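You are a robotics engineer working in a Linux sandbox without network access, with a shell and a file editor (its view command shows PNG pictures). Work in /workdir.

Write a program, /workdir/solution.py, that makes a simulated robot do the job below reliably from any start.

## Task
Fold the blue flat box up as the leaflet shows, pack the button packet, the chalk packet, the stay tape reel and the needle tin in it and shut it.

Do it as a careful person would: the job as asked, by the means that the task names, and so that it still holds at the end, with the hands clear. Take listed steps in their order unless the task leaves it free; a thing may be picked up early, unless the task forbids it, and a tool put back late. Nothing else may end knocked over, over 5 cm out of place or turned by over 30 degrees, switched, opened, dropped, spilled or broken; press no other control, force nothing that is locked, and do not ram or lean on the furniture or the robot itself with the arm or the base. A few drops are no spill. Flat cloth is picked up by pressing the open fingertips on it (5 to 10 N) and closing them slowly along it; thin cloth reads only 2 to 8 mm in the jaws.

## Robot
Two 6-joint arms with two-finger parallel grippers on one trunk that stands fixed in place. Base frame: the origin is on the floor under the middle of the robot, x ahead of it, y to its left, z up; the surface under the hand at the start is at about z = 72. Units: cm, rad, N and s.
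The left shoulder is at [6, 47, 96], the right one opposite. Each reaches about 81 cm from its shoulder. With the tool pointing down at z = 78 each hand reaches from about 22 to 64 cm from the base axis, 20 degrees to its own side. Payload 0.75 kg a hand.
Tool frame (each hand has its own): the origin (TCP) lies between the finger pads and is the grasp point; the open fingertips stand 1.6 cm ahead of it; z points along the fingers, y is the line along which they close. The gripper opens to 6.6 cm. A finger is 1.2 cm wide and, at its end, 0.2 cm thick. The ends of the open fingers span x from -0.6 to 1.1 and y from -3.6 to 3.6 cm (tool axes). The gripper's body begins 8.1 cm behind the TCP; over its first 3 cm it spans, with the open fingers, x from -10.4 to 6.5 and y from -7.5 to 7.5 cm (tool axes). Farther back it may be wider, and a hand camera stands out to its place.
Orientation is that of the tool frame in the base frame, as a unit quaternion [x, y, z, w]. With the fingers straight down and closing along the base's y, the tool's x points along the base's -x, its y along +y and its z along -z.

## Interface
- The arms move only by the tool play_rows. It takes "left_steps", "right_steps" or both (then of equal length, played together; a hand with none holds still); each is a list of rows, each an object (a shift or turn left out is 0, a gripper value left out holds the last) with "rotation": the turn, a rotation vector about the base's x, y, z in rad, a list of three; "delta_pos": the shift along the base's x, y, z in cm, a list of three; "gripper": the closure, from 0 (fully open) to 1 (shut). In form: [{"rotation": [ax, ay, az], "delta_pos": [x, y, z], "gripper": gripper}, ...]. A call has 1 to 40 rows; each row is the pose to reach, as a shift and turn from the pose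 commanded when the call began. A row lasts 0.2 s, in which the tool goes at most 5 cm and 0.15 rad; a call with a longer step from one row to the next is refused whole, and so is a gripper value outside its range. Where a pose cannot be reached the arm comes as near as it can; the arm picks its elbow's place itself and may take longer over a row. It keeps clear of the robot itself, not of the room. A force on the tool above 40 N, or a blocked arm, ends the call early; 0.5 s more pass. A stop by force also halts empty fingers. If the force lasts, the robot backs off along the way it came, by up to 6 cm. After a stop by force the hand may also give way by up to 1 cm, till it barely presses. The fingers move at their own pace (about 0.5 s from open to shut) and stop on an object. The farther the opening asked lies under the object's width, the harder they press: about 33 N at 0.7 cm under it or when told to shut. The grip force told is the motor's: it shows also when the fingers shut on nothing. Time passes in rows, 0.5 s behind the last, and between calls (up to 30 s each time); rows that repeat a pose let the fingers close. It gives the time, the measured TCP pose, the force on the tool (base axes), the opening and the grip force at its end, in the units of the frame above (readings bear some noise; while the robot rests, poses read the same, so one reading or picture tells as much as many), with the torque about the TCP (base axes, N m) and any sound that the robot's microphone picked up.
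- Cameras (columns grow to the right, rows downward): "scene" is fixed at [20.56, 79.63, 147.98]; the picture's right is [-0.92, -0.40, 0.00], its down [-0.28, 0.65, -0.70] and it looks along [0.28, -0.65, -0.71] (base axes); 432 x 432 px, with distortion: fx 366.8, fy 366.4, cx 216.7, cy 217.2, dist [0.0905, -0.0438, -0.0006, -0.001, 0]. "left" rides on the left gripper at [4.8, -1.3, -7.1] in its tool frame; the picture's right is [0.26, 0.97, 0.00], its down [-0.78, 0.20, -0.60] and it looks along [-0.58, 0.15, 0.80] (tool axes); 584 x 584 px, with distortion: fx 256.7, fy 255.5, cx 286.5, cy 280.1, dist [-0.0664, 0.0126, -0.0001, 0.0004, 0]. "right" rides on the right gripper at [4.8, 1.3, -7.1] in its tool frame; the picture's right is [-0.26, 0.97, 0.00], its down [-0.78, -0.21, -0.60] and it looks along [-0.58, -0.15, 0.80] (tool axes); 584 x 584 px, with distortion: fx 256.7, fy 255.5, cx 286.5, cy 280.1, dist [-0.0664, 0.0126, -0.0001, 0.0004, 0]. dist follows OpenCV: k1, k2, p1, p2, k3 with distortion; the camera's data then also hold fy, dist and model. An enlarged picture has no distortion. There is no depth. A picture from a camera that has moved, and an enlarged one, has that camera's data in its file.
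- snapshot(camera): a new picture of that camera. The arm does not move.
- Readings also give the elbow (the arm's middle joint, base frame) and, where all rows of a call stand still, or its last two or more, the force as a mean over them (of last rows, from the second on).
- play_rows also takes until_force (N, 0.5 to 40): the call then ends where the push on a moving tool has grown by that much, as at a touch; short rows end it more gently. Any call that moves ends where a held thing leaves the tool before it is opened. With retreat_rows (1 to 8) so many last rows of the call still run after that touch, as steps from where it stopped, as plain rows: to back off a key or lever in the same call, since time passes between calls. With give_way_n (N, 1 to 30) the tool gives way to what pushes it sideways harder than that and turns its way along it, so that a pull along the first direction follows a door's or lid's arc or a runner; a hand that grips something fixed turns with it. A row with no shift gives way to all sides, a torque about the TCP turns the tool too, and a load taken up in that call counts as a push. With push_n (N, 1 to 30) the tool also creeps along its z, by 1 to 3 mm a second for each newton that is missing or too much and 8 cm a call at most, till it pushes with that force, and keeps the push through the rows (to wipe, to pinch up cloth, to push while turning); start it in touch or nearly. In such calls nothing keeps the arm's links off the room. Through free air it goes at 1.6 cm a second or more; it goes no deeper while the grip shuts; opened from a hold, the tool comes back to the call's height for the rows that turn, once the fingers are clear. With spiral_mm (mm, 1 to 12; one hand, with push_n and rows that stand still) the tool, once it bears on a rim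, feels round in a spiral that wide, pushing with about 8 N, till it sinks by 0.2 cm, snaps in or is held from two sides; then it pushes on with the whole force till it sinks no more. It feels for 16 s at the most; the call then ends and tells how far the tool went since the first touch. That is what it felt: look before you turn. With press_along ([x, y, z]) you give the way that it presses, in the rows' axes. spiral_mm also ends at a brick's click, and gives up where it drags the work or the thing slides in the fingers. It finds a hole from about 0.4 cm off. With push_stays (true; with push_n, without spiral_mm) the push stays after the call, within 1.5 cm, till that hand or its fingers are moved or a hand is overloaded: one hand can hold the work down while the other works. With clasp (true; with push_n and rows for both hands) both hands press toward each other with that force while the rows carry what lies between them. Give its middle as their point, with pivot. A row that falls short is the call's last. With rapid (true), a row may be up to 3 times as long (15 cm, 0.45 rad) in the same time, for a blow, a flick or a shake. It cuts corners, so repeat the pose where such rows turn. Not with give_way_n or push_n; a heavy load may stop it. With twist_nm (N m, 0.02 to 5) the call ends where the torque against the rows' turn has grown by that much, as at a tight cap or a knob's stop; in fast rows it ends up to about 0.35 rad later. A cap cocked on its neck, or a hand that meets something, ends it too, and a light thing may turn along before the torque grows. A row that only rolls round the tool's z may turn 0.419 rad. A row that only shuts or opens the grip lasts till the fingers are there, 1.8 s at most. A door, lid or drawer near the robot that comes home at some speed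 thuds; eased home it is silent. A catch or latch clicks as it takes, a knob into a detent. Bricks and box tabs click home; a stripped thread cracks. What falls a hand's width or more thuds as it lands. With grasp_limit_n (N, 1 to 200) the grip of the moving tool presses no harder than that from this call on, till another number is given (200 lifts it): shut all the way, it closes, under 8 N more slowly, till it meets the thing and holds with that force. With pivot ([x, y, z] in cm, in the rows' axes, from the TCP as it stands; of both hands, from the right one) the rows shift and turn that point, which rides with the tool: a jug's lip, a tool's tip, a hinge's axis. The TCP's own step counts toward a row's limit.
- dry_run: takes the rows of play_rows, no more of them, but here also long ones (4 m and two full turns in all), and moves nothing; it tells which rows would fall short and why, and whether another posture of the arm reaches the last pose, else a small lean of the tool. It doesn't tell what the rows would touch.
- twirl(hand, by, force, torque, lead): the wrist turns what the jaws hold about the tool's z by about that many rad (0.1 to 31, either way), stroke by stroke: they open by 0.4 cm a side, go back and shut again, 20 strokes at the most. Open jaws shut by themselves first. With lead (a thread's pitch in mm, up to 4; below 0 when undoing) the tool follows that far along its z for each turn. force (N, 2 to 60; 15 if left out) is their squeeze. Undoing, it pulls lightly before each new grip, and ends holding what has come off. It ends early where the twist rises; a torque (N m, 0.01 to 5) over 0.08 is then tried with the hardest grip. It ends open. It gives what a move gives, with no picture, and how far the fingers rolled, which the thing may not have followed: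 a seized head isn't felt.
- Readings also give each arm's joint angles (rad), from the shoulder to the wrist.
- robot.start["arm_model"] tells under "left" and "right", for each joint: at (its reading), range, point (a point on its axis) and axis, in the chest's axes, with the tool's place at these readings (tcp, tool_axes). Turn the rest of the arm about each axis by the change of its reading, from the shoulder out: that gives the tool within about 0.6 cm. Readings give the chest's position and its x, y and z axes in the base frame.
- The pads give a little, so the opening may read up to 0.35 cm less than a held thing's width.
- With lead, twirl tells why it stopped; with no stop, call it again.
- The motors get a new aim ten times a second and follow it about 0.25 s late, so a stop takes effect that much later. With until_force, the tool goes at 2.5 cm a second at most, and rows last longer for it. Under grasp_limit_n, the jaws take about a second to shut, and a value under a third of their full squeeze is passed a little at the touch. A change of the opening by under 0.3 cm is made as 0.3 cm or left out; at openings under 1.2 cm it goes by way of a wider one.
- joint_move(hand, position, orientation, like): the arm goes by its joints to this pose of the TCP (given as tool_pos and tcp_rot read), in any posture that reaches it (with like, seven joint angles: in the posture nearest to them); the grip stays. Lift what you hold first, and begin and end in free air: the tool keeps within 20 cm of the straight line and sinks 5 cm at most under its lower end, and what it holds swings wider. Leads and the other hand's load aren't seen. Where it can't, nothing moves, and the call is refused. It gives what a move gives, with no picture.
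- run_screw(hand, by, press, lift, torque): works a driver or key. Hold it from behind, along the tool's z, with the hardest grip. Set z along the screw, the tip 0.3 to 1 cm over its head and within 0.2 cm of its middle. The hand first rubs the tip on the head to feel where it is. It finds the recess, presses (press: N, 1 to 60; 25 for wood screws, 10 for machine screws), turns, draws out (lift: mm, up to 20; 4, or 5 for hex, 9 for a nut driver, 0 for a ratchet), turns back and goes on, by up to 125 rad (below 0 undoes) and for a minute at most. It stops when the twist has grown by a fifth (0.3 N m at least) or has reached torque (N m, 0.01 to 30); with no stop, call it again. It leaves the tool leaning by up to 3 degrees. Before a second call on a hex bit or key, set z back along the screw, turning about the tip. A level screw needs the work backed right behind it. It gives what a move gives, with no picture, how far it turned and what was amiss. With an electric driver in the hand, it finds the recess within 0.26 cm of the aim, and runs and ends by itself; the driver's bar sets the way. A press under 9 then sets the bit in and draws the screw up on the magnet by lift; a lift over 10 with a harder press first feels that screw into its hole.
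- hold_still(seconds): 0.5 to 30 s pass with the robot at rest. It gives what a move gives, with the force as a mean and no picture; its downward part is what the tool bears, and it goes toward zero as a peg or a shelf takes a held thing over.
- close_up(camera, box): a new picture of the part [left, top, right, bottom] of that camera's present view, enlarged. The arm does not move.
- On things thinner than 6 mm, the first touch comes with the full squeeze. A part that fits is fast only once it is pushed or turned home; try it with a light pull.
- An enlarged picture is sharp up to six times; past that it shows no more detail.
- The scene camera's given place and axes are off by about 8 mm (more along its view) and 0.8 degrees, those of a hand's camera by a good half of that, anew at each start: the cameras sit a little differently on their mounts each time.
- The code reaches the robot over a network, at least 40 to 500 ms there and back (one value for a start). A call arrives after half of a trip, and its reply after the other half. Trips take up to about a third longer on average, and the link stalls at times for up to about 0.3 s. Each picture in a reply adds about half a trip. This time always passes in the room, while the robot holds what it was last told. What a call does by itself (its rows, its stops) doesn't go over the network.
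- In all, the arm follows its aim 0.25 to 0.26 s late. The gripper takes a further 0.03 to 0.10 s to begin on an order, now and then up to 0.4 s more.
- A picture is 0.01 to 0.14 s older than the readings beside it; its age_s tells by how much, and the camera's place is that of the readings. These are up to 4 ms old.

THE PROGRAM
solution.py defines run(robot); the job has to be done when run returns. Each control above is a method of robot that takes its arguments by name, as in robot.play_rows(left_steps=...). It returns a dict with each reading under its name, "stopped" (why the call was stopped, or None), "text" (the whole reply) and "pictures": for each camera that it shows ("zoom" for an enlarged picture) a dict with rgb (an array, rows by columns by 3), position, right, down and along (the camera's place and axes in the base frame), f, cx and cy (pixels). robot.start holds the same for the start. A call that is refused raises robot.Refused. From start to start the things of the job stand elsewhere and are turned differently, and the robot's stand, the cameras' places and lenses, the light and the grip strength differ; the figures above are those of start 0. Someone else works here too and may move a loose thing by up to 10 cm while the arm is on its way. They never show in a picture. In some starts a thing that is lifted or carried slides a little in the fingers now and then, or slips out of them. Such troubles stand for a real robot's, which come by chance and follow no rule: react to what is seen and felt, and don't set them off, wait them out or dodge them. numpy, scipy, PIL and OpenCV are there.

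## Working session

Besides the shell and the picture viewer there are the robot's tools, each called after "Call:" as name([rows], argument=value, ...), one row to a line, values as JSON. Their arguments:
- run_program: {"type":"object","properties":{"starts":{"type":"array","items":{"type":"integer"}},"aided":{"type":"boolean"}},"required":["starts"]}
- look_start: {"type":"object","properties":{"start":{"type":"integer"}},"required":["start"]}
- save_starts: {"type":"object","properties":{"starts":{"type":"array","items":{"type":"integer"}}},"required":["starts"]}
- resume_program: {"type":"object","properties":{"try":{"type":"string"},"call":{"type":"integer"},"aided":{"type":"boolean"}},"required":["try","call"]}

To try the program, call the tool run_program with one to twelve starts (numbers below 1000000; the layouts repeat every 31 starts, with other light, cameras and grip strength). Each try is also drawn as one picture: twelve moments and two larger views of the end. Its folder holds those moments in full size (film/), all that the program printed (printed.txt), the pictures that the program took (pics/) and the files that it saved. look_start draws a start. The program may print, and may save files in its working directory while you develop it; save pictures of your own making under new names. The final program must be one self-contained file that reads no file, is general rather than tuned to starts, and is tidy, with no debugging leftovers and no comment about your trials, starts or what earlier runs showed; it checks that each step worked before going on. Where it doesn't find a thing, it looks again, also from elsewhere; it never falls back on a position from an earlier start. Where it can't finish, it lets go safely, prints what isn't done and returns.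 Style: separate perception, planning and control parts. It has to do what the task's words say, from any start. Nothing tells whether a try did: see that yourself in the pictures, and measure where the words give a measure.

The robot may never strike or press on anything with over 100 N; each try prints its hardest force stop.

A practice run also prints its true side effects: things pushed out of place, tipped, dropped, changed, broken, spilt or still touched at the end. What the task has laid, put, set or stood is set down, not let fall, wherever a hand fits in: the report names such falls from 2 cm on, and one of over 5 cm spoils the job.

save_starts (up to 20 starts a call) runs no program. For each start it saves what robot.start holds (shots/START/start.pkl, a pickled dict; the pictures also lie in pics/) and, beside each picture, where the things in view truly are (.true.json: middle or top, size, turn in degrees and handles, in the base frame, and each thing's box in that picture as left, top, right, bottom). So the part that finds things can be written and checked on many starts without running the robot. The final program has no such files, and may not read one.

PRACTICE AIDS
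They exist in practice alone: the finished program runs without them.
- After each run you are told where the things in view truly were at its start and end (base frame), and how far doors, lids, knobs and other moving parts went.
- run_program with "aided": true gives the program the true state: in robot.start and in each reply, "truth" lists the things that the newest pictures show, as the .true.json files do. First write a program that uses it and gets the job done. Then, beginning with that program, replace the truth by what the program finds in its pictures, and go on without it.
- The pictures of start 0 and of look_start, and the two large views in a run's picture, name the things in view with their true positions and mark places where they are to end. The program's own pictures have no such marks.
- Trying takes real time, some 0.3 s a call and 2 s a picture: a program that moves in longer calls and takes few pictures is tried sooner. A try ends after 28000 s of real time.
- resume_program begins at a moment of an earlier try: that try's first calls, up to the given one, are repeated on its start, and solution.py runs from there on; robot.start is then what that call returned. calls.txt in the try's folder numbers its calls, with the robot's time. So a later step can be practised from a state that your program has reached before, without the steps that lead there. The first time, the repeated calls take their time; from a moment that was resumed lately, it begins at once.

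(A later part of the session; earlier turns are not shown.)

```bash
cd /workdir && wc -l src/*.py dev/*.py && cat mk.py && cat dev/dev.py && cat dev/pk.py && cat dev/x.py && cat bak/c7/dev/x.py
```

```text
   112 src/a_base.py
   140 src/b_carton.py
    93 src/c_robot.py
   172 src/d_vision.py
   137 src/e_tracker.py
   129 src/f_search.py
    51 src/g_table.py
    48 src/g_tt_things.py
   142 src/h_reach.py
   110 src/i_sites.py
   379 src/j_moves.py
   149 src/k_arm.py
   192 src/l_packing.py
   150 src/m_bench.py
   188 src/n_folder.py
   239 src/o_packer.py
   154 dev/common.py
   154 dev/common_old.py
   108 dev/dev.py
    10 dev/e1.py
    17 dev/e2.py
    25 dev/e3.py
    26 dev/e4.py
    25 dev/e5.py
    20 dev/e6.py
    18 dev/kin.py
    96 dev/lab.py
    14 dev/off.py
    29 dev/over.py
    35 dev/pk.py
     4 dev/x.py
    25 dev/x1.py
  3191 total
#!/usr/bin/env python3
"""mk.py experiment.py [run checkpoint] : dev build.  mk.py final : tidy build"""
import sys,glob,zlib,base64,os
src=''.join(open(f).read() for f in sorted(glob.glob('/workdir/src/*.py')))
if sys.argv[1]!='final':
    src+=open('/workdir/dev/dev.py').read()+'\n'+''.join(open(f).read()+'\n' for f in sys.argv[1].split(','))
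    if len(sys.argv)>2:
        r=(sys.argv[2].split('s')+['*'])[:2]; f=glob.glob(f'/workdir/runs/{int(r[0]):03d}_start{r[1]}/ck_{sys.argv[3]}_*.pk?')[0]; n=int(f[:-4].split('_')[-1])
        n=max(int(l.split()[0]) for l in open(os.path.dirname(f)+'/calls.txt') if 'hold_still' in l and int(l.split()[0])<=n)
        src+=f"\nCK={base64.b64encode((zlib.compress(open(f,'rb').read()) if f[-1]=='l' else open(f,'rb').read()))!r}\nCKN={n}\n"; print('resume',f.split('/')[-2],n)
compile(src,'solution.py','exec'); open('/workdir/solution.py','w').write(src)


import sys, pickle, time, base64, zlib, traceback
np.set_printoptions(precision=2, suppress=True, linewidth=170)
LOG=open('log.txt','w'); TRUTH={}; FRESH=[]; NV=[0]
def log(*a):
    print(*a,file=LOG); LOG.flush()
def short(n): return n.replace('blue flat box','').strip() or 'box'
ABBR={n:''.join(w[0] for w in n.split()).upper() for n in FOLDS}; ABBR['lid']='LID'; ABBR['lid flap']='FLAP'
_call=Body.call; CALLS=[]
def _logged(self,control,**a):
    try: r=_call(self,control,**a)
    except Trouble as t: log('   REFUSED',str(t)[:100],{k:np.round(v,2) for k,v in a.items() if k in('position','like')},self.readings['left_joint angles']); raise
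    CALLS.append((control,a,{k:v for k,v in r.items() if k not in('pictures','truth')}))
    if r.get('truth'):
        FRESH[:]=[short(t['name']) for t in r['truth']]
        for t in r['truth']: TRUTH[short(t['name'])]=t
    extra=[l[:130] for l in r['text'].split('\n') if not l.startswith(('left_','right_','chest','clock','left joints','right joints','stops so far')) and 'as much as was asked' not in l]
    if control in('play_rows','joint_move','hold_still') and (extra or r['stopped']): log('   !',self.robot._n-1+OFFSET[0],control,r['stopped'] or '',[e for e in extra if not r['stopped'] or r['stopped'][:20] not in e])
    return r
Body.call=_logged
def fmt(angles): return ' '.join(f'{ABBR[n]}={v:.0f}' for n,v in angles.items() if abs(v)>1.5)
def truth_line():
    if 'box' not in TRUTH: return ''
    b=TRUTH['box']; return f"T({b['centre'][0]},{b['centre'][1]},{b['yaw']:.0f}{' tilt %d'%b['tilt'] if b['tilt'] else ''}) "+fmt({n:TRUTH[n]['now'] for n in FOLDS if n in FRESH and 'now' in TRUTH[n]})
def est(B,tag=''):
    c=B.carton; log(f"#{B.body.robot._n-1} {tag} E({c.pose.p[0]:.1f},{c.pose.p[1]:.1f},{c.pose.yaw:.1f}) {fmt(c.angles)} | {truth_line()}")
def state(B,arm,tag,frame,aim=None):
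    p=frame.inverse()@arm.pose; s=''
    if aim is not None: s=f'err {frame.R.T@(arm.pose.p-aim.p)} {np.degrees(frame.R.T@rotvec_of(arm.pose.R@aim.R.T)).round(1)}'
    log(f"#{B.body.robot._n-1} {tag} tip {p([TIP_X,0,TIP_Z])} {s} F {(frame.R.T@arm.force).round(0)} w {arm.opening} g {B.body.readings[arm.hand+'_grip_force']:.0f} | {truth_line()}")
def draw(pic,cam,carton):
    im=pic.rgb.copy(); ch,pts,J,e=edge_evidence(pic,cam,carton,3)
    for uv,m in zip(pic.project(pts,cam),e): cv2.circle(im,tuple(int(v) for v in uv*16),16,(255,255,0) if abs(m)<2.5 else (255,0,0),-1,cv2.LINE_AA,4)
    return im
def save(im,tag):
    NV[0]+=1; cv2.imwrite(f'v_{NV[0]:03d}_{tag}.jpg',im[...,::-1])
DRAW=False; VERB=0; LAST=[]
_conv=is_convincing
def is_convincing(tracker,pictures,folds):
    r=_conv(tracker,pictures,folds); LAST[:]=[len(pictures),rim_share(tracker,pictures)]
    if not r: log('   unsure',len(pictures),f'{LAST[1]:.2f}',{ABBR[n]:(round(tracker.carton.angles[n]),*map(int,tracker.agreement(pictures,fold=n))) for n in folds})
    if DRAW or not r:
        for p in pictures[-2 if len(pictures)==2 else -1:]: save(draw(p,tracker.camera(p)[0],tracker.carton),'fit')
    return r
_perform=Folder.perform; _glance=Bench.glance; _play=Arm.play; _easiest=easiest; EASE=[None]; NM=[0]; STOP=[None]
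def easiest(*a):
    r=_easiest(*a); EASE[0]=(r[0],round(r[2],2)); return r
def diffs(B):
    c=B.carton; b=TRUTH.get('box'); o=[]
    for n in FOLDS:
        t=TRUTH[n].get('now') if n in TRUTH and n in FRESH else None
        if abs(c.angles[n])>2.5 or abs(t or 0)>2.5: o.append(f"{ABBR[n]}{c.angles[n]:.0f}"+(f"/{t:.0f}" if t is not None and abs(t-c.angles[n])>2.5 else '' if t is not None else '?'))
    return f"({c.pose.p[0]:.1f},{c.pose.p[1]:.1f},{c.pose.yaw:.0f})"+(f"[{b['centre'][0]-c.pose.p[0]:.1f},{b['centre'][1]-c.pose.p[1]:.1f},{wrap_deg(b['yaw']-c.pose.yaw):.0f}] " if b else ' ')+' '.join(o)
class Halt(Exception): pass
def perform(B,move):
    if STOP[0] and STOP[0](B,move): raise Halt
    checkpoint(B,f'm{B.count:02d}',quiet=True); n=B.body.robot._n-1+OFFSET[0]; B.count+=1; NOTE[:]=[]
    try: _perform(B,move)
    finally: log(f"m{B.count-1:02d} #{n} {move.skill} {ABBR.get(move.name,'')}{'>(%.0f,%.0f,%.0f)'%(*move.goal.p[:2],move.goal.yaw) if move.goal else ''} {' '.join(NOTE)} v{LAST[0]}:{LAST[1]:.2f} {diffs(B)}")
LAST[:]=[0,0]; NOTE=[]
def glance(B,arm):
    NOTE.append(f'e{EASE[0]}'); p=B.carton.pose; r=_glance(B,arm); g=pose_gap(p,B.carton.pose)
    if not r or g>.15: NOTE.append(f'glance {g:.2f}' if r else 'MOVED')
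    return r
def play(arm,poses,*a,**k):
    r=_play(arm,poses,*a,**k)
    if VERB: R=arm.tracker.carton.pose.R; P=arm.tracker.carton.pose.inverse()@arm.pose; log(f"  #{arm.body.robot._n-1+OFFSET[0]} {arm.hand[0]} {sys._getframe(1).f_code.co_name[:5]}/{sys._getframe(2).f_code.co_name[:5]} tip {P([TIP_X,0,TIP_Z])} el {np.degrees(np.arcsin(-arm.pose.R[2,2])):.0f} B {arm.tracker.carton.pose.R.T[:2]@(np.array(TRUTH['box']['centre'])-arm.tracker.carton.pose.p) if 'box' in TRUTH else ''}{TRUTH['box']['tilt'] if 'box' in TRUTH else ''} F {(R.T@arm.force).round()} M {(R.T@arm.torque).round(1)} w {arm.opening} | "+(truth_line() if VERB is True else ' '.join(f"{ABBR[n]}={TRUTH[n]['now']:.0f}" for n in FOLDS if ABBR[n] in VERB and n in FRESH)))
    return r
Folder.perform=perform; Bench.glance=glance; Arm.play=play; Bench.count=0
def _mis(self,*a): NOTE.append('MISHAP:'+sys._getframe(1).f_code.co_name+'/'+sys._getframe(2).f_code.co_name)
Mishap.__init__=_mis
def peek(B,point,size=28,tag='peek'):
    w=B.first['scene']; cam=B.tracker.camera(w)[0]; uv=w.project(np.array(point,float),cam); h=size/2*w.focal[0]/np.linalg.norm(point-cam.p)
    c=np.clip(uv-h,0,w.size-1-2*h); r=B.body.call('close_up',camera='scene',box=[int(v) for v in(*c,*(c+2*h))]); save(r['pictures']['zoom']['rgb'],tag)
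def handpic(B,arm,tag='hand'): save(B.body.call('snapshot',camera=arm.hand)['pictures'][arm.hand]['rgb'],tag)
def checkpoint(B,name,extra=None,quiet=False):
    B.body.call('hold_still',seconds=0.5); n=B.body.robot._n-1
    t=B.tracker; pose=lambda p:(p.p,p.R)
    d=dict(errors=t.errors,cov=t.cov,carton=(pose(t.carton.pose),t.carton.angles),truth=TRUTH,fresh=FRESH,room=B.room.__dict__,extra=extra,more=dict(count=B.count,tries=dict(B.tries),clicks=B.body.clicks,board=pose(B.board) if B.board else None,items=[(i.pose and pose(i.pose),i.place and pose(i.place)) for i in getattr(B,'items',[])]),readings={k:v for k,v in B.body.readings.items() if k.startswith(('left_','right_'))},start=B.start)
    open(f'ck_{name}_{n+OFFSET[0]}.pkz','wb').write(zlib.compress(pickle.dumps(d)))
    if not quiet: log('checkpoint',name,n+OFFSET[0])
OFFSET=[0]
class Shim:
    def __init__(s,robot,start): s.__dict__.update(_r=robot,start=start)
    def __getattr__(s,k): return getattr(s._r,k)
def begin(robot,cls=None):
    cls=cls or Folder
    if not globals().get('CK'):
        B=cls(robot); B.start={k:v for k,v in robot.start.items() if k!='truth'}
        B.start['pictures']={k:{**v,'rgb':np.zeros_like(v['rgb'])} for k,v in B.start['pictures'].items()}
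        for t in robot.start.get('truth',[]): TRUTH[short(t['name'])]=t; FRESH.append(short(t['name']))
        return B
    d=pickle.loads(zlib.decompress(base64.b64decode(CK))); B=cls(Shim(robot,d['start'])); B.start=d['start']; B.body.readings.update(d['readings'])
    t=B.tracker; t.errors=d['errors']; t.cov=d['cov']; t.carton=Carton(Pose(*d['carton'][0]),d['carton'][1]); TRUTH.update(d['truth']); FRESH[:]=d['fresh']; B.room.__dict__.update(d['room']); B.extra=d['extra']
    m=d.get('more')
    if m: B.count=m['count']; B.tries=Counter(m['tries']); B.body.clicks=m['clicks']; B.board=Pose(*m['board']) if m['board'] else None
    for i,(a,b) in zip(getattr(B,'items',[]),(m or {}).get('items',[])): i.pose=a and Pose(*a); i.place=b and Pose(*b)
    OFFSET[0]=CKN-(robot._n-1)
    return B
def run(robot):
    t0=time.time(); B=begin(robot,globals().get('Job'))
    try: experiment(B)
    except Halt: log('halt')
    except Trouble as t: log('TROUBLE',t)
    except Exception: log(traceback.format_exc())
    pickle.dump(CALLS,open('calls.pkl','wb'))
    log(f"end #{robot._n-1} clock {B.body.readings['clock']} real {time.time()-t0:.0f}")
ITEMS=('button packet','needle tin','chalk packet','stay tape reel')
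def item_truth(n):
    t=TRUTH.get(n); return f"T({t['centre'][0]},{t['centre'][1]},{t['centre'][2]} y{t['yaw']:.0f} t{t['tilt']}){'' if n in FRESH else '?'}" if t else ''
_find=TopView.find; SC=[0]
def find(V,item):
    r=_find(V,item); SC[0]=r[1]; return r
TopView.find=find
_spot=Packer.spot; SAVED=[None]
def spot(B,item,picture,middle,radius):
    r=_spot(B,item,picture,middle,radius); t=TRUTH.get(item.name)
    log(f"  #{B.body.robot._n-1+OFFSET[0]} spot {item.name[:6]} {picture.camera[0]} r{radius:.0f} {SC[0]:.2f}",(f"at {item.pose.p.round(1)} err {(item.pose.p+[0,0,.85]-t['centre']).round(1) if t else ''} {'' if item.is_round or not t else round(wrap_deg(2*(item.pose.yaw-t['yaw']))/2)} {'IN %s'%item.place.p.round(1) if item.place else ''}" if r else 'NO '+item_truth(item.name)))
    if SAVED[0] is not picture and (PICS or not r or SC[0]<.75): SAVED[0]=picture; save(picture.rgb,'spot_'+item.name[:4])
    return r
Packer.spot=spot; PICS=False
_transfer=Packer.transfer
def transfer(B,item,arm,way):
    checkpoint(B,f't{B.count:02d}',quiet=True); B.count+=1; NOTE[:]=[]
    log(f"t{B.count-1:02d} #{B.body.robot._n-1+OFFSET[0]} {item.name} {arm.hand} lean {np.degrees(np.arccos(-way.poses[0].R[2,2])):.0f} e{way.merit(arm.linkage,B.room)[1][0]:.2f} to {B.carton.pose.inverse()(way.foot.p).round(1)}")
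    try: _transfer(B,item,arm,way)
    finally: log('   ',' '.join(NOTE),item_truth(item.name),diffs(B))
Packer.transfer=transfer
_cal=Packer.calibrate
def calibrate(B,arm):
    _cal(B,arm); log(f"#{B.body.robot._n-1+OFFSET[0]} calibrated",np.degrees(B.tracker.offsets(arm.hand)).round(1),B.tracker.errors[BLOCK[arm.hand]][6:9].round(2),'sd',np.degrees(np.sqrt(np.diag(B.tracker.cov)[BLOCK[arm.hand]][:6])).round(2),diffs(B))
Packer.calibrate=calibrate
def mark(B,tag):
    o=[]
    for arm in (B.left,B.right):
        P=B.carton.pose.inverse()@arm.pose; o.append(f"{arm.hand[0]} {P([TIP_X,0,TIP_Z]).round(1)} F{(B.carton.pose.R.T@arm.force).round()}")
    peek(B,B.carton.pose([0,0,5]),30,tag); log(f"#{B.body.robot._n-1+OFFSET[0]} {tag}",*o,truth_line().replace('LS=90 ','').replace('RS=90 ',''))
Job.mark=mark
def note(B,pictures):
    log('   note',[f'{rim_share(B.tracker,[p]):.2f}' for p in pictures],diffs(B))
    for p in pictures: save(draw(p,B.tracker.camera(p)[0],B.carton),'note')
Job.note=note
def experiment(B):
    global VERB
    VERB=('FW','WT','IW')
    B.perform(Move("roll", "inner wall", roll_ways, LOCKED))
def experiment(B):
    global PICS,VERB
    if not globals().get('CK'): B.survey(); log(diffs(B))
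    B.fold(); checkpoint(B,'folded')
    PICS=True
    try: B.pack()
    except Trouble as t: log('TROUBLE',t)
    except Exception: log(traceback.format_exc())
    B.shutting_site()
    if not B.tries['calibrate']: B.calibrate(B.right)
    B.park(B.right); B.park(B.left)
    checkpoint(B,'packed')
    B.shut()
    B.look(B.left,[B.carton.changed(SHUT)],1.5,8,{'lid':15,'back wall':8,'lid flap':10}); log(diffs(B)); log(truth_line())
```

```bash
cd /workdir && cat src/a_base.py src/b_carton.py src/c_robot.py
```

```text
import copy
from collections import Counter
from itertools import combinations, islice, permutations

import cv2
import numpy as np
from scipy.spatial.transform import Rotation


class Trouble(Exception):
    """A step did not work out."""


# ---------------------------------------------------------------- geometry

EX, EY, EZ = np.eye(3)


def unit(v):
    v = np.asarray(v, float)
    return v / np.linalg.norm(v)


def turn(rotvec):
    return cv2.Rodrigues(np.asarray(rotvec, float))[0]


def turn_deg(axis, degrees):
    return turn(unit(axis) * np.radians(degrees))


def rotvec_of(matrix):
    return Rotation.from_matrix(matrix).as_rotvec()


def sind(degrees):
    return np.sin(np.radians(degrees))


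def cosd(degrees):
    return np.cos(np.radians(degrees))


def wrap_deg(degrees):
    return (degrees + 180.0) % 360.0 - 180.0


def axes_from(z, y):
    """The frame with this z whose y is as near as may be to the given one."""
    z = unit(z)
    y = unit(np.asarray(y, float) - z * np.dot(y, z))
    return np.column_stack([np.cross(y, z), y, z])


class Pose:
    """A rigid placement: position p and axes R."""

    def __init__(self, p=(0, 0, 0), R=None):
        self.p = np.array(p, float)
        self.R = np.eye(3) if R is None else np.array(R, float)

    def __matmul__(self, other):
        return Pose(self.p + self.R @ other.p, self.R @ other.R)

    def __call__(self, points):
        return np.asarray(points, float) @ self.R.T + self.p

    def inverse(self):
        return Pose(-self.R.T @ self.p, self.R.T)

    def shifted(self, shift):
        return Pose(self.p + shift, self.R)

    def toward(self, other, share):
        spin = turn(share * rotvec_of(other.R @ self.R.T))
        return Pose(self.p + share * (other.p - self.p), spin @ self.R)

    @property
    def yaw(self):
        return np.degrees(np.arctan2(self.R[1, 0], self.R[0, 0]))

    @staticmethod
    def about(point, rotvec):
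        R = turn(rotvec)
        return Pose(point - R @ point, R)


def anticlockwise(polygon):
    polygon = np.array(polygon, float)
    return polygon if cv2.contourArea(np.float32(polygon), True) > 0 else polygon[::-1]


def inside_polygon(points, polygon):
    """Which of the 2D points lie in the convex, counter-clockwise polygon, as depth inside it."""
    along = np.roll(polygon, -1, 0) - polygon
    inward = np.column_stack([-along[:, 1], along[:, 0]]) / np.linalg.norm(along, axis=1)[:, None]
    return (points @ inward.T - (polygon * inward).sum(1)).min(1)


def pose_gap(a, b):
    """Distance in cm, with a degree of turn counting as a millimetre."""
    return float(np.hypot(np.linalg.norm(a.p - b.p), 0.1 * np.degrees(np.linalg.norm(rotvec_of(a.R @ b.R.T)))))


def densified(poses, step, turn_step=None):
    """The way through the poses, less the first, in steps of at most so many cm and a matching turn."""
    path = []
    for a, b in zip(poses, poses[1:]):
        angle = np.linalg.norm(rotvec_of(a.R @ b.R.T))
        count = int(max(np.linalg.norm(b.p - a.p) / step, angle / (turn_step or min(0.12, 0.12 * step)))) + 1
        path += [a.toward(b, share) for share in np.arange(1, count + 1) / count]
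    return path


# ---------------------------------------------------------------- the carton's design

TABLE_Z = 72.0
CARD = 0.3


class Panel:
    """One stiff piece of the blank, in the blank's flat coordinates (x across, y toward the lid)."""

    def __init__(self, parent, hinge, out, outline):
        self.parent = parent
        self.hinge = np.array([*hinge, 0.0])
        self.out = np.array([*out, 0.0])
        self.axis = np.cross(self.out, EZ)
        self.outline = anticlockwise(outline)
        self.length = float((self.outline @ self.out[:2]).max() - self.hinge @ self.out)


def mirrored(points, sign):
    return [(sign * x, y) for x, y in points]


def both_halves(points):
    return list(points) + mirrored(points, -1)[::-1]


def design_panels():
    panels = {
        "floor": Panel(None, (0, 0), (0, 1), both_halves([(9.15, -7.4), (9.15, 7.4)])),
        "front wall": Panel("floor", (0, -7.4), (0, -1), both_halves([(9.2, -12.1), (9.2, -7.4)])),
        "wall top": Panel("front wall", (0, -12.1), (0, -1), both_halves([(8.8, -12.8), (8.8, -12.1)])),
        "inner wall": Panel("wall top", (0, -12.8), (0, -1), both_halves([(8.55, -17.27), (8.83, -12.8)])),
        "back wall": Panel("floor", (0, 7.4), (0, 1), both_halves([(9.15, 7.4), (9.15, 12.1)])),
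        "lid": Panel("back wall", (0, 12.1), (0, 1), both_halves([(8.75, 12.1), (8.75, 25.85)])),
        "lid flap": Panel("lid", (0, 25.85), (0, 1), both_halves([(8.2, 25.85), (7.15, 29.85)])),
    }
    for name, s in (("left", -1), ("right", 1)):
        panels[name + " side"] = Panel("floor", (s * 9.15, 0), (s, 0), mirrored(
            [(9.15, -7.05), (13.85, -7.05), (13.85, 7.05), (9.15, 7.05)], s))
        panels[name + " front ear"] = Panel(name + " side", (s * 11.55, -7.05), (0, -1), mirrored(
            [(9.45, -7.05), (9.45, -13.05), (12.7, -13.05), (13.7, -11.0), (13.7, -7.05)], s))
        panels[name + " back ear"] = Panel(name + " side", (s * 11.55, 7.05), (0, 1), mirrored(
            [(9.5, 7.05), (13.7, 7.05), (13.7, 10.5), (12.7, 12.45), (9.5, 12.45)], s))
        panels[name + " lid wing"] = Panel("lid", (s * 8.7, 20.3), (s, 0), mirrored(
            [(8.7, 12.7), (9.4, 12.8), (10.2, 13.3), (11.0, 14.2), (11.8, 15.4), (12.6, 17.0),
             (12.6, 23.7), (8.7, 25.2)], s))
    return panels


PANELS = design_panels()
FOLDS = [name for name in PANELS if name != "floor"]
TAB_SPAN = (3.2, 6.85)
SLOTS = [np.array(mirrored([(3.2, -6.95), (6.85, -6.95), (6.85, -6.5), (3.2, -6.5)], s)) for s in (-1, 1)]


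def lineage(name):
    """The creases between the floor and this panel."""
    return [] if name == "floor" else lineage(PANELS[name].parent) + [name]


SIDES, EARS, WINGS = ([name for name in FOLDS if name.endswith(kind)] for kind in ("side", "ear", "wing"))
LOCKED = {name: 90.0 for name in lineage("inner wall") + SIDES + [ear for ear in EARS if "front" in ear]}


def is_rolled(carton):
    """The front wall stays upright only when its inner wall is rolled down over the ears."""
    return carton.angles["front wall"] > 79


def hinge_frame(name, along=0.0):
    """In flat coordinates: origin on the crease, x out over the panel, z out of its inner face."""
    panel = PANELS[name]
    return Pose(panel.hinge + along * panel.axis, np.column_stack([panel.out, -panel.axis, EZ]))


class Carton:
    """Where the carton is (pose of its floor's mid-plane) and how far each crease is folded."""

    def __init__(self, pose, angles=None):
        self.pose = pose
        self.angles = {name: 0.0 for name in FOLDS}
        self.angles.update(angles or {})

    @staticmethod
    def on_table(x, y, yaw, angles=None):
        return Carton(Pose([x, y, TABLE_Z + CARD / 2], turn_deg(EZ, yaw)), angles)

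    def changed(self, angles=None, pose=None):
        return Carton(pose or self.pose, {**self.angles, **(angles or {})})

    def placements(self):
        """For each panel, the pose that takes its flat coordinates to the base frame."""
        placed = {"floor": self.pose}
        for name in FOLDS:
            panel = PANELS[name]
            placed[name] = placed[panel.parent] @ Pose.about(panel.hinge, panel.axis * np.radians(self.angles[name]))
        return placed

    def crease(self, name, along=0.0):
        """The crease's frame in the base frame, as it rides on the parent panel."""
        return self.placements()[PANELS[name].parent] @ hinge_frame(name, along)

    def corners(self):
        placed = self.placements()
        return {name: placed[name](np.pad(PANELS[name].outline, ((0, 0), (0, 1)))) for name in PANELS}


# ---------------------------------------------------------------- the things to be packed

ITEM_HEIGHT = 1.7


class Item:
    """A thing to pack: its size, the range of its tints, and where it lies (pose of the middle of its foot)."""

    def __init__(self, name, length, width, green, yellow):
        self.name, self.length, self.width, self.green, self.yellow = name, length, width, green, yellow
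        self.is_round, self.pose, self.place = length == width, None, None

    def has_tint(self, tint):
        low, high = zip(self.green, self.yellow)
        return ((tint > low) & (tint < high)).all(-1)

    def outline(self, count=40):
        """Points round the rim, and the outward direction at each."""
        if self.is_round:
            normals = spin(2, np.arange(count) * 2 * np.pi / count)[..., 0]
            return normals * self.width / 2, normals
        normals = np.repeat([EX, EY, -EX, -EY], count // 4, axis=0)
        along = np.cross(EZ, normals) * np.tile(np.linspace(-0.85, 0.85, count // 4), 4)[:, None]
        return (normals + along) * [self.length / 2, self.width / 2, 0], normals


def wanted_items():
    return [Item("button packet", 5.2, 3.8, (-3.0, -0.42), (-0.5, 3.0)),
            Item("needle tin", 4.1, 4.1, (0.2, 3.0), (-0.6, 0.6)),
            Item("chalk packet", 4.8, 4.2, (-0.3, 0.12), (-0.1, 3.0)),
            Item("stay tape reel", 4.4, 4.4, (-0.2, 0.1), (-0.3, 0.25))]


# ---------------------------------------------------------------- the robot's design

JOINTS = [0, 1, 3, 4, 5, 6]
JOINT_STIFFNESS = np.array([45.0, 265.0, 227.0, 30.0, 45.0, 10.0])
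ROW_SHIFT, ROW_TURN = 4.8, 0.145
FULL_OPENING = 6.6
TIP_X, TIP_Z = 0.3, 1.6
FINGER_SECTIONS = [(TIP_Z, -0.2, 0.8, 0.2), (-2.5, -1.1, 1.9, 1.7), (-6.6, -1.8, 3.2, 3.3)]


def finger_corners(opening, side):
    """Corners of one wedge-shaped finger in the tool frame, from the tip back."""
    return np.array([[x, side * (opening / 2 + out), z] for z, low, high, thick in FINGER_SECTIONS
                     for x, out in ((high, 0), (low, 0), (low, thick), (high, thick))])


def spin(axis, angles):
    """Turns about the y (1) or z (2) axis for an array of angles."""
    a, b = (axis + 1) % 3, (axis + 2) % 3
    R = np.zeros(np.shape(angles) + (3, 3))
    R[..., axis, axis] = 1
    R[..., a, a] = R[..., b, b] = np.cos(angles)
    R[..., b, a] = np.sin(angles)
    R[..., a, b] = -R[..., b, a]
    return R


class Linkage:
    """An arm with a swivel, two pitch joints and a roll-pitch-roll wrist."""

    def __init__(self, model, chest):
        points, at = np.array(model["point"])[JOINTS], np.array(model["at"])[JOINTS]
        self.low, self.high = np.array(model["range"])[JOINTS].T
        self.sense = np.sign(model["axis"][0][2])
        self.shoulder = points[1] + chest
        self.upper = (spin(2, self.sense * at[0]) @ spin(1, at[1])).T @ (points[2] - points[1]) * [1, 0, 1]
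        self.fore = np.linalg.norm(points[4] - points[2])
        self.hand = np.linalg.norm(model["tcp"] - points[4])

    def chain(self, q):
        """The tool's pose, with a point on each joint's axis and that axis."""
        R, point, points, axes = np.eye(3), self.shoulder, [], []
        links = [0 * EZ, self.upper, self.fore * EZ, 0 * EZ, 0 * EZ, self.hand * EZ]
        for angle, axis, link in zip(q, self.sense * np.outer([1, 0, 0, 1, 0, 1], EZ) + np.outer(
                [0, 1, 1, 0, 1, 0], EY), links):
            points.append(point)
            axes.append(R @ axis)
            R = R @ turn(axis * angle)
            point = point + R @ link
        return Pose(point, R), np.array(points), np.array(axes)

    def tool(self, q):
        return self.chain(q)[0]

    def solve(self, p, R):
        """Joint angles for arrays of poses (elbow up, wrist bent forward) and the spare reach in cm."""
        span = p - self.hand * R[..., 2] - self.shoulder
        far, upper = np.linalg.norm(span, axis=-1), np.linalg.norm(self.upper)
        bearing = np.arctan2(span[..., 1], span[..., 0])
        slope = np.arctan2(np.hypot(span[..., 0], span[..., 1]), span[..., 2])
        rise = np.arccos(np.clip((upper ** 2 + far ** 2 - self.fore ** 2) / (2 * upper * far), -1, 1))
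        fall = np.arccos(np.clip((self.fore ** 2 + far ** 2 - upper ** 2) / (2 * self.fore * far), -1, 1))
        pitch = slope - rise - np.arctan2(self.upper[0], self.upper[2])
        M = np.swapaxes(spin(2, bearing) @ spin(1, slope + fall), -1, -2) @ R
        q = np.stack([self.sense * bearing, pitch, slope + fall - pitch,
                      self.sense * np.arctan2(M[..., 1, 2], M[..., 0, 2]),
                      np.arccos(np.clip(M[..., 2, 2], -1, 1)),
                      self.sense * np.arctan2(M[..., 2, 1], -M[..., 2, 0])], -1)
        return q, upper + self.fore - far

    @staticmethod
    def flipped(q):
        """The other wrist posture for the same pose."""
        q = q * [1, 1, 1, 1, -1, 1] + [0, 0, 0, np.pi, 0, np.pi]
        return (q + np.pi) % (2 * np.pi) - np.pi

    def nearest(self, q, like):
        """Of the postures equal to q, the one nearest to like; rolls may come out past their limits."""
        options = [like + (option - like + np.pi) % (2 * np.pi) - np.pi for option in (q, self.flipped(q))]
        first = np.abs(options[0] - like).sum(-1) <= np.abs(options[1] - like).sum(-1)
        return np.where(first[..., None], *options)

    def track(self, p, R, start):
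        """Joint angles along paths (second last axis of p), carried on from the start posture."""
        q, spare = self.solve(p, R)
        for step in range(q.shape[-2]):
            q[..., step, :] = start = self.nearest(q[..., step, :], start)
        return q, spare

    def slack(self, q):
        return np.minimum(q - self.low, self.high - q).min(-1)
```

```bash
cd /workdir && cat src/j_moves.py
```

```text
# ---------------------------------------------------------------- planning: the folding moves

FLIPS = (1, -1)
LOWEST_PINCH, RAISED = 43.0, 33.0
SPRUNG = {"front wall": 52.0, "wall top": 58.0, "inner wall": 35.0, "left side": 85.0, "right side": 85.0}


def rest_after(peak, held=False):
    """The angle to which a crease springs back; it keeps more of a fold that is held for a while."""
    return max(0.0, (0.66 if held else 0.57) * (peak - 13))


def between(a, b, share):
    return Carton(a.pose.toward(b.pose, share),
                  {name: a.angles[name] + share * (b.angles[name] - a.angles[name]) for name in FOLDS})


def morph(*cartons, step=6.0):
    """States that lead through the given ones, at most so many degrees apart."""
    states = [cartons[0]]
    for a, b in zip(cartons, cartons[1:]):
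        change = max([abs(a.angles[name] - b.angles[name]) for name in FOLDS] + [6 * pose_gap(a.pose, b.pose)])
        states += [between(a, b, share) for share in np.linspace(0, 1, int(change / step) + 2)[1:]]
    return states


class Hold:
    """A pinch on a panel: the point of its rim, the way in from there, how deep, and any extra thickness."""

    def __init__(self, panel, rim, inward, depth, thickness=0.0):
        self.panel, self.depth, self.thickness = panel, depth, thickness
        self.rim, self.inward = np.array([*rim, thickness / 2]), unit([*inward, 0.0])

    def pose(self, carton, flip):
        return carton.placements()[self.panel] @ tool_at(self.rim + self.depth * self.inward, self.inward, flip * EZ)

    def point(self, carton):
        return carton.placements()[self.panel](self.rim)


def end_hold(name, depth):
    panel = PANELS[name]
    return Hold(name, (panel.hinge + panel.length * panel.out)[:2], -panel.out[:2], depth)


def ear_hold(name):
    panel = PANELS[name]
    side = np.sign(panel.hinge[0])
    return Hold(name, (side * 13.7, panel.hinge[1] + 3.4 * panel.out[1]), (-side, 0), 2.0)


def wall_hold(depth):
    return Hold("front wall", (0, -12.1), (0, 1), depth, thickness=0.7)


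class Leg:
    """A stretch of a pinched move: its states, the force to bear down with, and a press and a pause at its end."""

    def __init__(self, states, bear=None, lift=None, stage=5, press=None, pause=0.0):
        self.states, self.bear, self.lift, self.stage, self.press, self.pause = states, bear, lift, stage, press, pause


def pinch_way(carton, hold, flip, legs, beyond=(), **details):
    """Pinch the panel and lead it along the legs; one that lies lower than they begin is scooped up first."""
    states = [state for leg in legs for state in leg.states]
    first = hold.pose(states[0], flip)
    slant = np.linalg.norm(rotvec_of(first.R @ hold.pose(carton, flip).R.T))
    scoop = hold.depth * np.tan(slant) if slant > 0.1 else 0.0
    opening = 2.0 + hold.thickness + scoop
    aside = flip * first.R[:, 1] * (opening / 2 - 0.65 if scoop else 0.0)
    entry = first.shifted(hold.point(carton) - hold.point(states[0]) + aside)
    poses = [entry] + [hold.pose(state, flip) for state in states] + [pose for pose, _ in beyond]
    return Way(poses, [carton] + states + [state for _, state in beyond], hold.depth + 3, hold=hold, flip=flip,
               legs=legs, opening=opening, scoops=scoop > 0, **details)


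def pry_pose(crease, inset, lean, opening, flip, lift=0.0):
    """One fingertip stands on the parent panel by the crease, the other by the rim of the panel to be raised."""
    across, up = np.array([cosd(lean), 0, sind(lean)]), np.array([-sind(lean), 0, cosd(lean)])
    return crease @ tool_at(np.array([-inset, 0, CARD / 2 + lift]) + across * opening / 2, -up, flip * across)


def pry_course(length, inset, angle, leans):
    """The panel's angle and the fingers' opening at each lean, if its rim does not slip on the finger."""
    angles = np.arange(angle, 140.0, 0.5)
    span = np.array([inset + length * cosd(angles), length * sind(angles) - CARD / 2])
    seat = span[:, 0] @ [-sind(leans[0]), cosd(leans[0])]
    openings = np.sqrt(np.maximum((span ** 2).sum(0) - seat ** 2, 0.01))
    needed = np.maximum.accumulate(np.degrees(np.arctan2(span[1], span[0]) - np.arctan2(seat, openings)))
    return np.interp(leans, needed, angles), np.interp(leans, needed, openings)


def pry_ways(carton, name):
    """Clamp the panel's rim against a finger that holds its parent down, and lean the hand over that finger."""
    crease, angle, length = carton.crease(name), carton.angles[name], PANELS[name].length
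    inset = 0.8 if angle < 8 else min(2.0, 5.9 - length * cosd(angle))
    ways = []
    for last, cost in ((45, 0.0), (34, 0.3)):
        leans = np.linspace(-np.degrees(CARD / (inset + length)) if angle < 8 else -0.7, last, 7)
        angles, openings = pry_course(length, inset, angle, leans)
        ways += [Way([pry_pose(crease, inset, *key, flip) for key in zip(leans, openings)],
                     [carton.changed({name: reached}) for reached in angles], cost=cost, name=name, crease=crease,
                     inset=inset, flip=flip, leans=leans, openings=openings) for flip in FLIPS]
    return ways


def entries(name, angle):
    """Angles at which a pinch may take a panel that lies at this one, each with its deepest hold and its cost."""
    length = PANELS[name].length
    options = [(max(angle, LOWEST_PINCH), 0.0)] + [(angle + slant, slant ** 2 / 4000) for slant in (22, 38)
                                                   if angle + slant < 92]
    return [(end_hold(name, min(length - 1.4, (length * sind(angle) - 0.75) / sind(entry))), entry, cost)
            for entry, cost in options]


def bend_ways(carton, name, peak, pause=0.0):
    """Pinch a panel at its far rim and fold it to the peak, the table taking the load."""
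    top = carton.changed({name: peak})
    rest = carton.changed({name: max(carton.angles[name], rest_after(peak, pause > 0), LOWEST_PINCH)})
    return [pinch_way(carton, hold, flip, [Leg(morph(carton.changed({name: entry}), top), bear=6, pause=pause),
                                           Leg(morph(top, rest), bear=5, stage=20)], cost=cost)
            for hold, entry, cost in entries(name, carton.angles[name]) for flip in FLIPS]


def ear_ways(carton, name, peak=156.0):
    """Twist an ear in; its side is leant out meanwhile, so that the carton digs in rather than turns along."""
    side, angle = PANELS[name].parent, carton.angles[name]
    leant = carton.changed({side: 66.0, name: angle + 15})
    top = leant.changed({name: peak})
    legs = [Leg(morph(carton, leant, top), bear=6, pause=15.0),
            Leg(morph(top, carton.changed({name: rest_after(peak - 10, True)})), bear=4, stage=20)]
    return [pinch_way(carton, ear_hold(name), flip, legs) for flip in FLIPS]


def pitched(carton, wall, angle):
    """The tray tipped over a wall's crease, with that wall flat on the table."""
    crease = carton.crease(wall)
    return carton.changed({wall: angle}, Pose.about(crease.p, crease.R[:, 1] * np.radians(angle)) @ carton.pose)


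def propped(carton, pitch, slope):
    """The tray tipped forward and raised, standing on the far end of its sloping front flaps."""
    crease = carton.crease("front wall")
    length = sum(PANELS[name].length for name in lineage("inner wall"))
    hinge = crease([length * (1 - cosd(slope)), 0, length * sind(slope)])
    tipped = Pose(hinge - crease.p) @ Pose.about(crease.p, crease.R[:, 1] * np.radians(pitch))
    return carton.changed({"front wall": pitch - slope}, tipped @ carton.pose)


def front_wall_ways(carton, peak=88.0):
    """Hold a side, stand the tray on the end of its front flaps and press it down, which folds the front wall up."""
    angle = carton.angles["front wall"]
    rise = [propped(carton, *key) for key in np.linspace((0, -angle), (45 + angle, 45), 9)]
    keys = np.vstack([np.linspace((45 + angle, 45), (peak - 6, 32), 8), np.linspace((peak - 6, 32), (peak, 0), 7)[1:]])
    rest = rest_after(peak + 4, True)
    back = [pitched(carton, "front wall", pitch) for pitch in np.linspace(peak, rest, 5)]
    legs = [Leg(rise, stage=8), Leg([propped(carton, *key) for key in keys], stage=3, press=18, pause=10.0),
            Leg(back + [state.changed({"front wall": rest}) for state in (
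                pitched(carton, "front wall", pitch) for pitch in np.linspace(rest, 0, 8)[1:])], lift=0.3, stage=20)]
    ways = []
    for name, side in (("left side", -1), ("right side", 1)):
        for slant in (35, 45):
            inward, depth = np.array([-side * cosd(slant), -sind(slant)]), 2.0 / cosd(slant)
            hold = Hold(name, np.array([side * 11.85, -5.9]) - depth * inward, inward, depth)
            ways += [pinch_way(carton, hold, flip, legs) for flip in FLIPS]
    return ways


def wall_top_fold_ways(carton):
    """Pinch the inner wall and the wall top as one, and fold them over against the sloping front wall."""
    wall = max(carton.angles["front wall"], 45.0)
    top = carton.changed({"front wall": 62.0, "wall top": 90.0, "inner wall": 0.0})
    rest = top.changed({"front wall": wall, "wall top": rest_after(85, True)})
    legs = [Leg(morph(carton, top), bear=9, lift=0.0, stage=4, pause=8.0), Leg(morph(top, rest), stage=20)]
    return [pinch_way(carton, end_hold("inner wall", 5.0), flip, legs) for flip in FLIPS]


def back_wall_ways(carton, peak=88.0):
    """Hold the double wall and tip the tray up over the back wall, which stays on the table."""
    rest = rest_after(peak)
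    rise = [pitched(carton, "back wall", pitch).changed({"back wall": max(pitch, carton.angles["back wall"])})
            for pitch in np.linspace(0, peak, 17)]
    back = [pitched(carton, "back wall", pitch).changed({"back wall": max(pitch, rest)})
            for pitch in np.linspace(peak, 0, 14)]
    legs = [Leg(rise[:4], stage=3), Leg(rise[3:], bear=12, stage=2, pause=15.0), Leg(back, lift=0.3, stage=20)]
    return [pinch_way(carton, wall_hold(3.2), flip, legs) for flip in FLIPS]


def fork_pose(crease, flip, finger, point, elevation, opening):
    """The outer (1) or inner (-1) fingertip is at the point (outward, up) of a section across the crease."""
    across = np.array([sind(elevation), 0, cosd(elevation)])
    middle = np.array([point[0], 0, point[1]]) - finger * across * opening / 2
    return crease @ tool_at(middle, [cosd(elevation), 0, -sind(elevation)], -flip * across)


def rolled_front(carton, total):
    """The upright front wall with its inner wall turned so far from lying flat."""
    top = np.interp(total, [90, 160, 200, 240, 270], [0, 55, 72, 85, 90])
    return carton.changed({"front wall": 90.0, "wall top": top, "inner wall": total - 90 - top})


def on_inner_wall(total, out):
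    """The point (outward, up) on the rolled inner wall's upper face, so far from its crease."""
    carton = rolled_front(Carton(Pose()), total)
    point = carton.placements()["inner wall"](PANELS["inner wall"].hinge + [0, -out, -CARD / 2])
    return carton.crease("front wall").inverse()(point)[[0, 2]]


# The pinch is eased into a push: finger at work, turn of the inner wall, place on it, tool's elevation, opening.
ROLL_KEYS = [(1, 163, 2.3, 17, 0.3), (1, 181, 2.3, 22, 1.6), (1, 187, 2.3, 45, 2.8), (1, 192, 2.3, 70, 3.1),
             (1, 197, 2.3, 92, 3.1), (1, 198, 2.3, 88, 0.0), (-1, 198, 2.5, 66, 0.0), (-1, 200, 2.5, 66, 2.6),
             (-1, 202, 2.5, 72, 5.8), (-1, 216, 2.9, 84, 5.0), (-1, 232, 3.5, 90, 3.6), (-1, 245, 4.2, 90, 2.7)]


def roll_ways(carton):
    """Pinch the inner wall, lead it over the ears, then push it down with one finger while the other backs the wall."""
    crease, over = carton.crease("front wall"), rolled_front(carton, ROLL_KEYS[0][1])
    legs = [Leg(morph(carton, over), lift=0.0, stage=5, press=11)]
    ways = []
    for flip in FLIPS:
        keys = [(finger, on_inner_wall(total, out), elevation, opening)
                for finger, total, out, elevation, opening in ROLL_KEYS]
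        beyond = [(fork_pose(crease, flip, *key), rolled_front(carton, row[1])) for key, row in zip(keys, ROLL_KEYS)]
        ways.append(pinch_way(carton, end_hold("inner wall", 2.15), flip, legs, beyond, keys=keys, crease=crease))
    return ways


def squeeze_ways(carton):
    """Straddle the double wall low down."""
    crease = carton.crease("front wall")
    return [Way([fork_pose(crease, flip, 1, (CARD / 2, 0.8), 90, 1.0)], [carton], 6.5, flip=flip, crease=crease)
            for flip in FLIPS]


def wall_top_ways(carton):
    """Stand both fingertips on the top of the double wall."""
    crease = carton.crease("front wall")
    return [Way([crease @ tool_at(np.array([-0.7, 0, 5.5]), -EZ, flip * EY)], [carton], 4.0) for flip in FLIPS]


def slid(carton, goal, about_yaw):
    """The carton's poses on the way to the goal, turning by about so much."""
    middle = rim_points(carton).mean(0)
    travel = (goal @ carton.pose.inverse())(middle) - middle
    yaw = about_yaw + wrap_deg(goal.yaw - carton.pose.yaw - about_yaw)
    shares = np.linspace(0, 1, int(max(abs(yaw) / 6, np.linalg.norm(travel) / 1.5)) + 2)
    return [Pose(shift, R) @ carton.pose for R, shift in zip(*slide(carton, travel, yaw, shares))]


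def carry_ways(carton, goal, yaw):
    """Slide the carton to the goal, holding it by the double wall or a raised side."""
    grips = [entry for name in SIDES if carton.angles[name] > RAISED for entry in entries(name, carton.angles[name])]
    if is_rolled(carton):
        grips = [(wall_hold(2.5), carton.angles["front wall"], -0.2)] + grips
    poses, ways = slid(carton, goal, yaw), []
    for hold, entry, cost in grips:
        low, upright = {hold.panel: entry}, {hold.panel: entry if entry > 72 else 85.0}
        legs = [Leg(morph(carton.changed(low), carton.changed(upright)), stage=20),
                Leg([carton.changed(upright, pose) for pose in poses], lift=0.3, stage=40),
                Leg(morph(carton.changed(upright, goal), carton.changed(low, goal)), lift=0.15, stage=20)]
        ways += [pinch_way(carton, hold, flip, legs, cost=cost, carrying=hold.pose(legs[1].states[0], flip))
                 for flip in FLIPS]
    return ways


def drag_ways(carton, goal, yaw):
    """Slide the blank to the goal, without turning it, by pressing on its floor."""
    poses = slid(carton, goal, yaw)
    tools = [tool_at(EZ * CARD / 2, -EZ, across) for across in (EX, -EX, EY, -EY)]
    return [Way([pose @ tool for pose in poses], [carton.changed(pose=pose) for pose in poses],
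                carrying=carton.pose @ tool) for tool in tools]


# ---------------------------------------------------------------- planning: the leaflet's steps

class Move:
    """One handling of the carton: the skill that does it, how to plan it, and the folds that it should leave."""

    def __init__(self, skill, name, plan, outcome, goal=None):
        self.skill, self.name, self.plan, self.outcome, self.goal = skill, name, plan, outcome, goal
        self.key = (skill, name)


def flap_moves(carton, tries, name, wanted, peak):
    """What a flap needs next; each try that falls short makes a little less do."""
    angle = carton.angles[name]
    if angle < RAISED:
        return [Move("pry", name, lambda c: pry_ways(c, name), {name: 20 if angle < 8 else 42})]
    if angle < wanted - 3 * tries["pinch", name]:
        return [Move("pinch", name, lambda c: bend_ways(c, name, peak, 30.0), {name: rest_after(peak, True)})]
    return []


def due_moves(carton, tries, locked):
    """The moves, in any order, that the first unfinished step of the folding calls for."""
    angles = carton.angles
    if not is_rolled(carton):
        sides = [move for name in SIDES for move in flap_moves(carton, tries, name, 82, 141)]
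        ears = [Move("pinch", name, lambda c, name=name: ear_ways(c, name), {name: 88}) for name in EARS
                if angles[name] < (86 if "back" in name else 78) - 3 * tries["pinch", name]]
        slope = sum(angles[name] for name in lineage("inner wall"))
        if slope < 30 and sides + ears:
            return sides or ears
        if slope < 36:
            return [Move("pinch", "front wall", front_wall_ways, {"front wall": 46})]
        if slope < angles["front wall"] + 22:
            return [Move("pinch", "wall top", wall_top_fold_ways, {"wall top": 45})]
        return [Move("roll", "inner wall", roll_ways, LOCKED)]
    if not locked and tries["press", "wall top"] > tries["squeeze", "inner wall"]:
        return [Move("squeeze", "inner wall", squeeze_ways, LOCKED)]
    if not locked:
        return [Move("press", "wall top", wall_top_ways, LOCKED)]
    flaps = [move for name in WINGS for move in flap_moves(carton, tries, name, 84, 141)]
    flaps += flap_moves(carton, tries, "lid flap", 55, 110)
    if flaps and angles["back wall"] < 20:
        return flaps
    if angles["back wall"] < 28:
        return [Move("pinch", "back wall", back_wall_ways, {"back wall": 40})]
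    return []


def foreseen(carton, tries, locked, first, count):
    """The first move and those likely to follow it, each with the carton as it will find it."""
    sequence, tries, move = [], tries.copy(), first
    while move and len(sequence) < count:
        sequence.append((move, carton))
        carton, locked = carton.changed(move.outcome), locked or move.skill == "press"
        tries[move.key] += 1
        due = due_moves(carton, tries, locked)
        move = min(due, key=lambda other: other.name != move.name, default=None)
    return sequence


def site_scores(sites, linkage, sequences):
    """Scores each site by how many moves of some sequence, from the first on, it suits."""
    scores = np.zeros(len(sites.yaws))
    for sequence in sequences:
        ease, score = np.ones(len(scores)), np.zeros(len(scores))
        for index, (move, carton) in enumerate(sequence):
            ease = np.minimum(ease, sites.ease(move.plan(carton), linkage, ease > 0.1))
            score += np.clip(ease / 0.5, 0, 1) * (1.0 if index else 3.0)
        scores = np.maximum(scores, score)
    return scores


def relocation(carton, room, linkage, start, rate):
    """The move that takes the carton to the site that is rated best, or on the way there; None if there is none."""
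    for skill, plan, sites in (("pinch", carry_ways, Sites(carton, room)), ("drag", drag_ways, Sites(carton, room, [0]))):
        tools = [way.carrying for way in plan(carton, carton.pose, 0) if easiest([way], linkage, room, start)[2] > 0]
        scores = rate(sites) if tools and len(sites.yaws) else np.zeros(1)
        if scores.max() < 0.5:
            continue
        best = np.argmax(scores - 0.005 * sites.distances())
        nearness = -0.01 * sites.distances(sites.travels[best], sites.yaws[best])
        merits = np.where(scores > 0.5, scores - 0.005 * sites.distances(), nearness)
        access = sites.access(tools, linkage)
        merits = np.where(access > 0.1, merits + np.minimum(access, 0.4), -np.inf)
        for index in np.argsort(-merits)[:8]:
            goal, yaw = sites.pose(index), sites.yaws[index]
            if access[index] > 0.1 and easiest(plan(carton, goal, yaw), linkage, room, start)[2] > 0.05:
                return Move(skill, "floor", lambda c: plan(c, goal, yaw), {}, goal)
    return None


def next_move(carton, tries, locked, room, linkage, start):
    """The due move that is easiest where the carton lies, else a relocation; None when all folding is done."""
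    due = due_moves(carton, tries, locked)
    if not due:
        return None
    eases = [easiest(move.plan(carton), linkage, room, start)[2] for move in due]
    move = next((move for move, ease in zip(due, eases) if ease > 0.2), None)
    if move is None:
        sequences = [foreseen(carton, tries, locked, first, 7) for first in due[:2]]
        move = relocation(carton, room, linkage, start, lambda sites: site_scores(sites, linkage, sequences))
    if move is None and max(eases) < 0:
        raise Trouble(f"there is no room to work on the {due[0].name}")
    return move or due[np.argmax(eases)]
```

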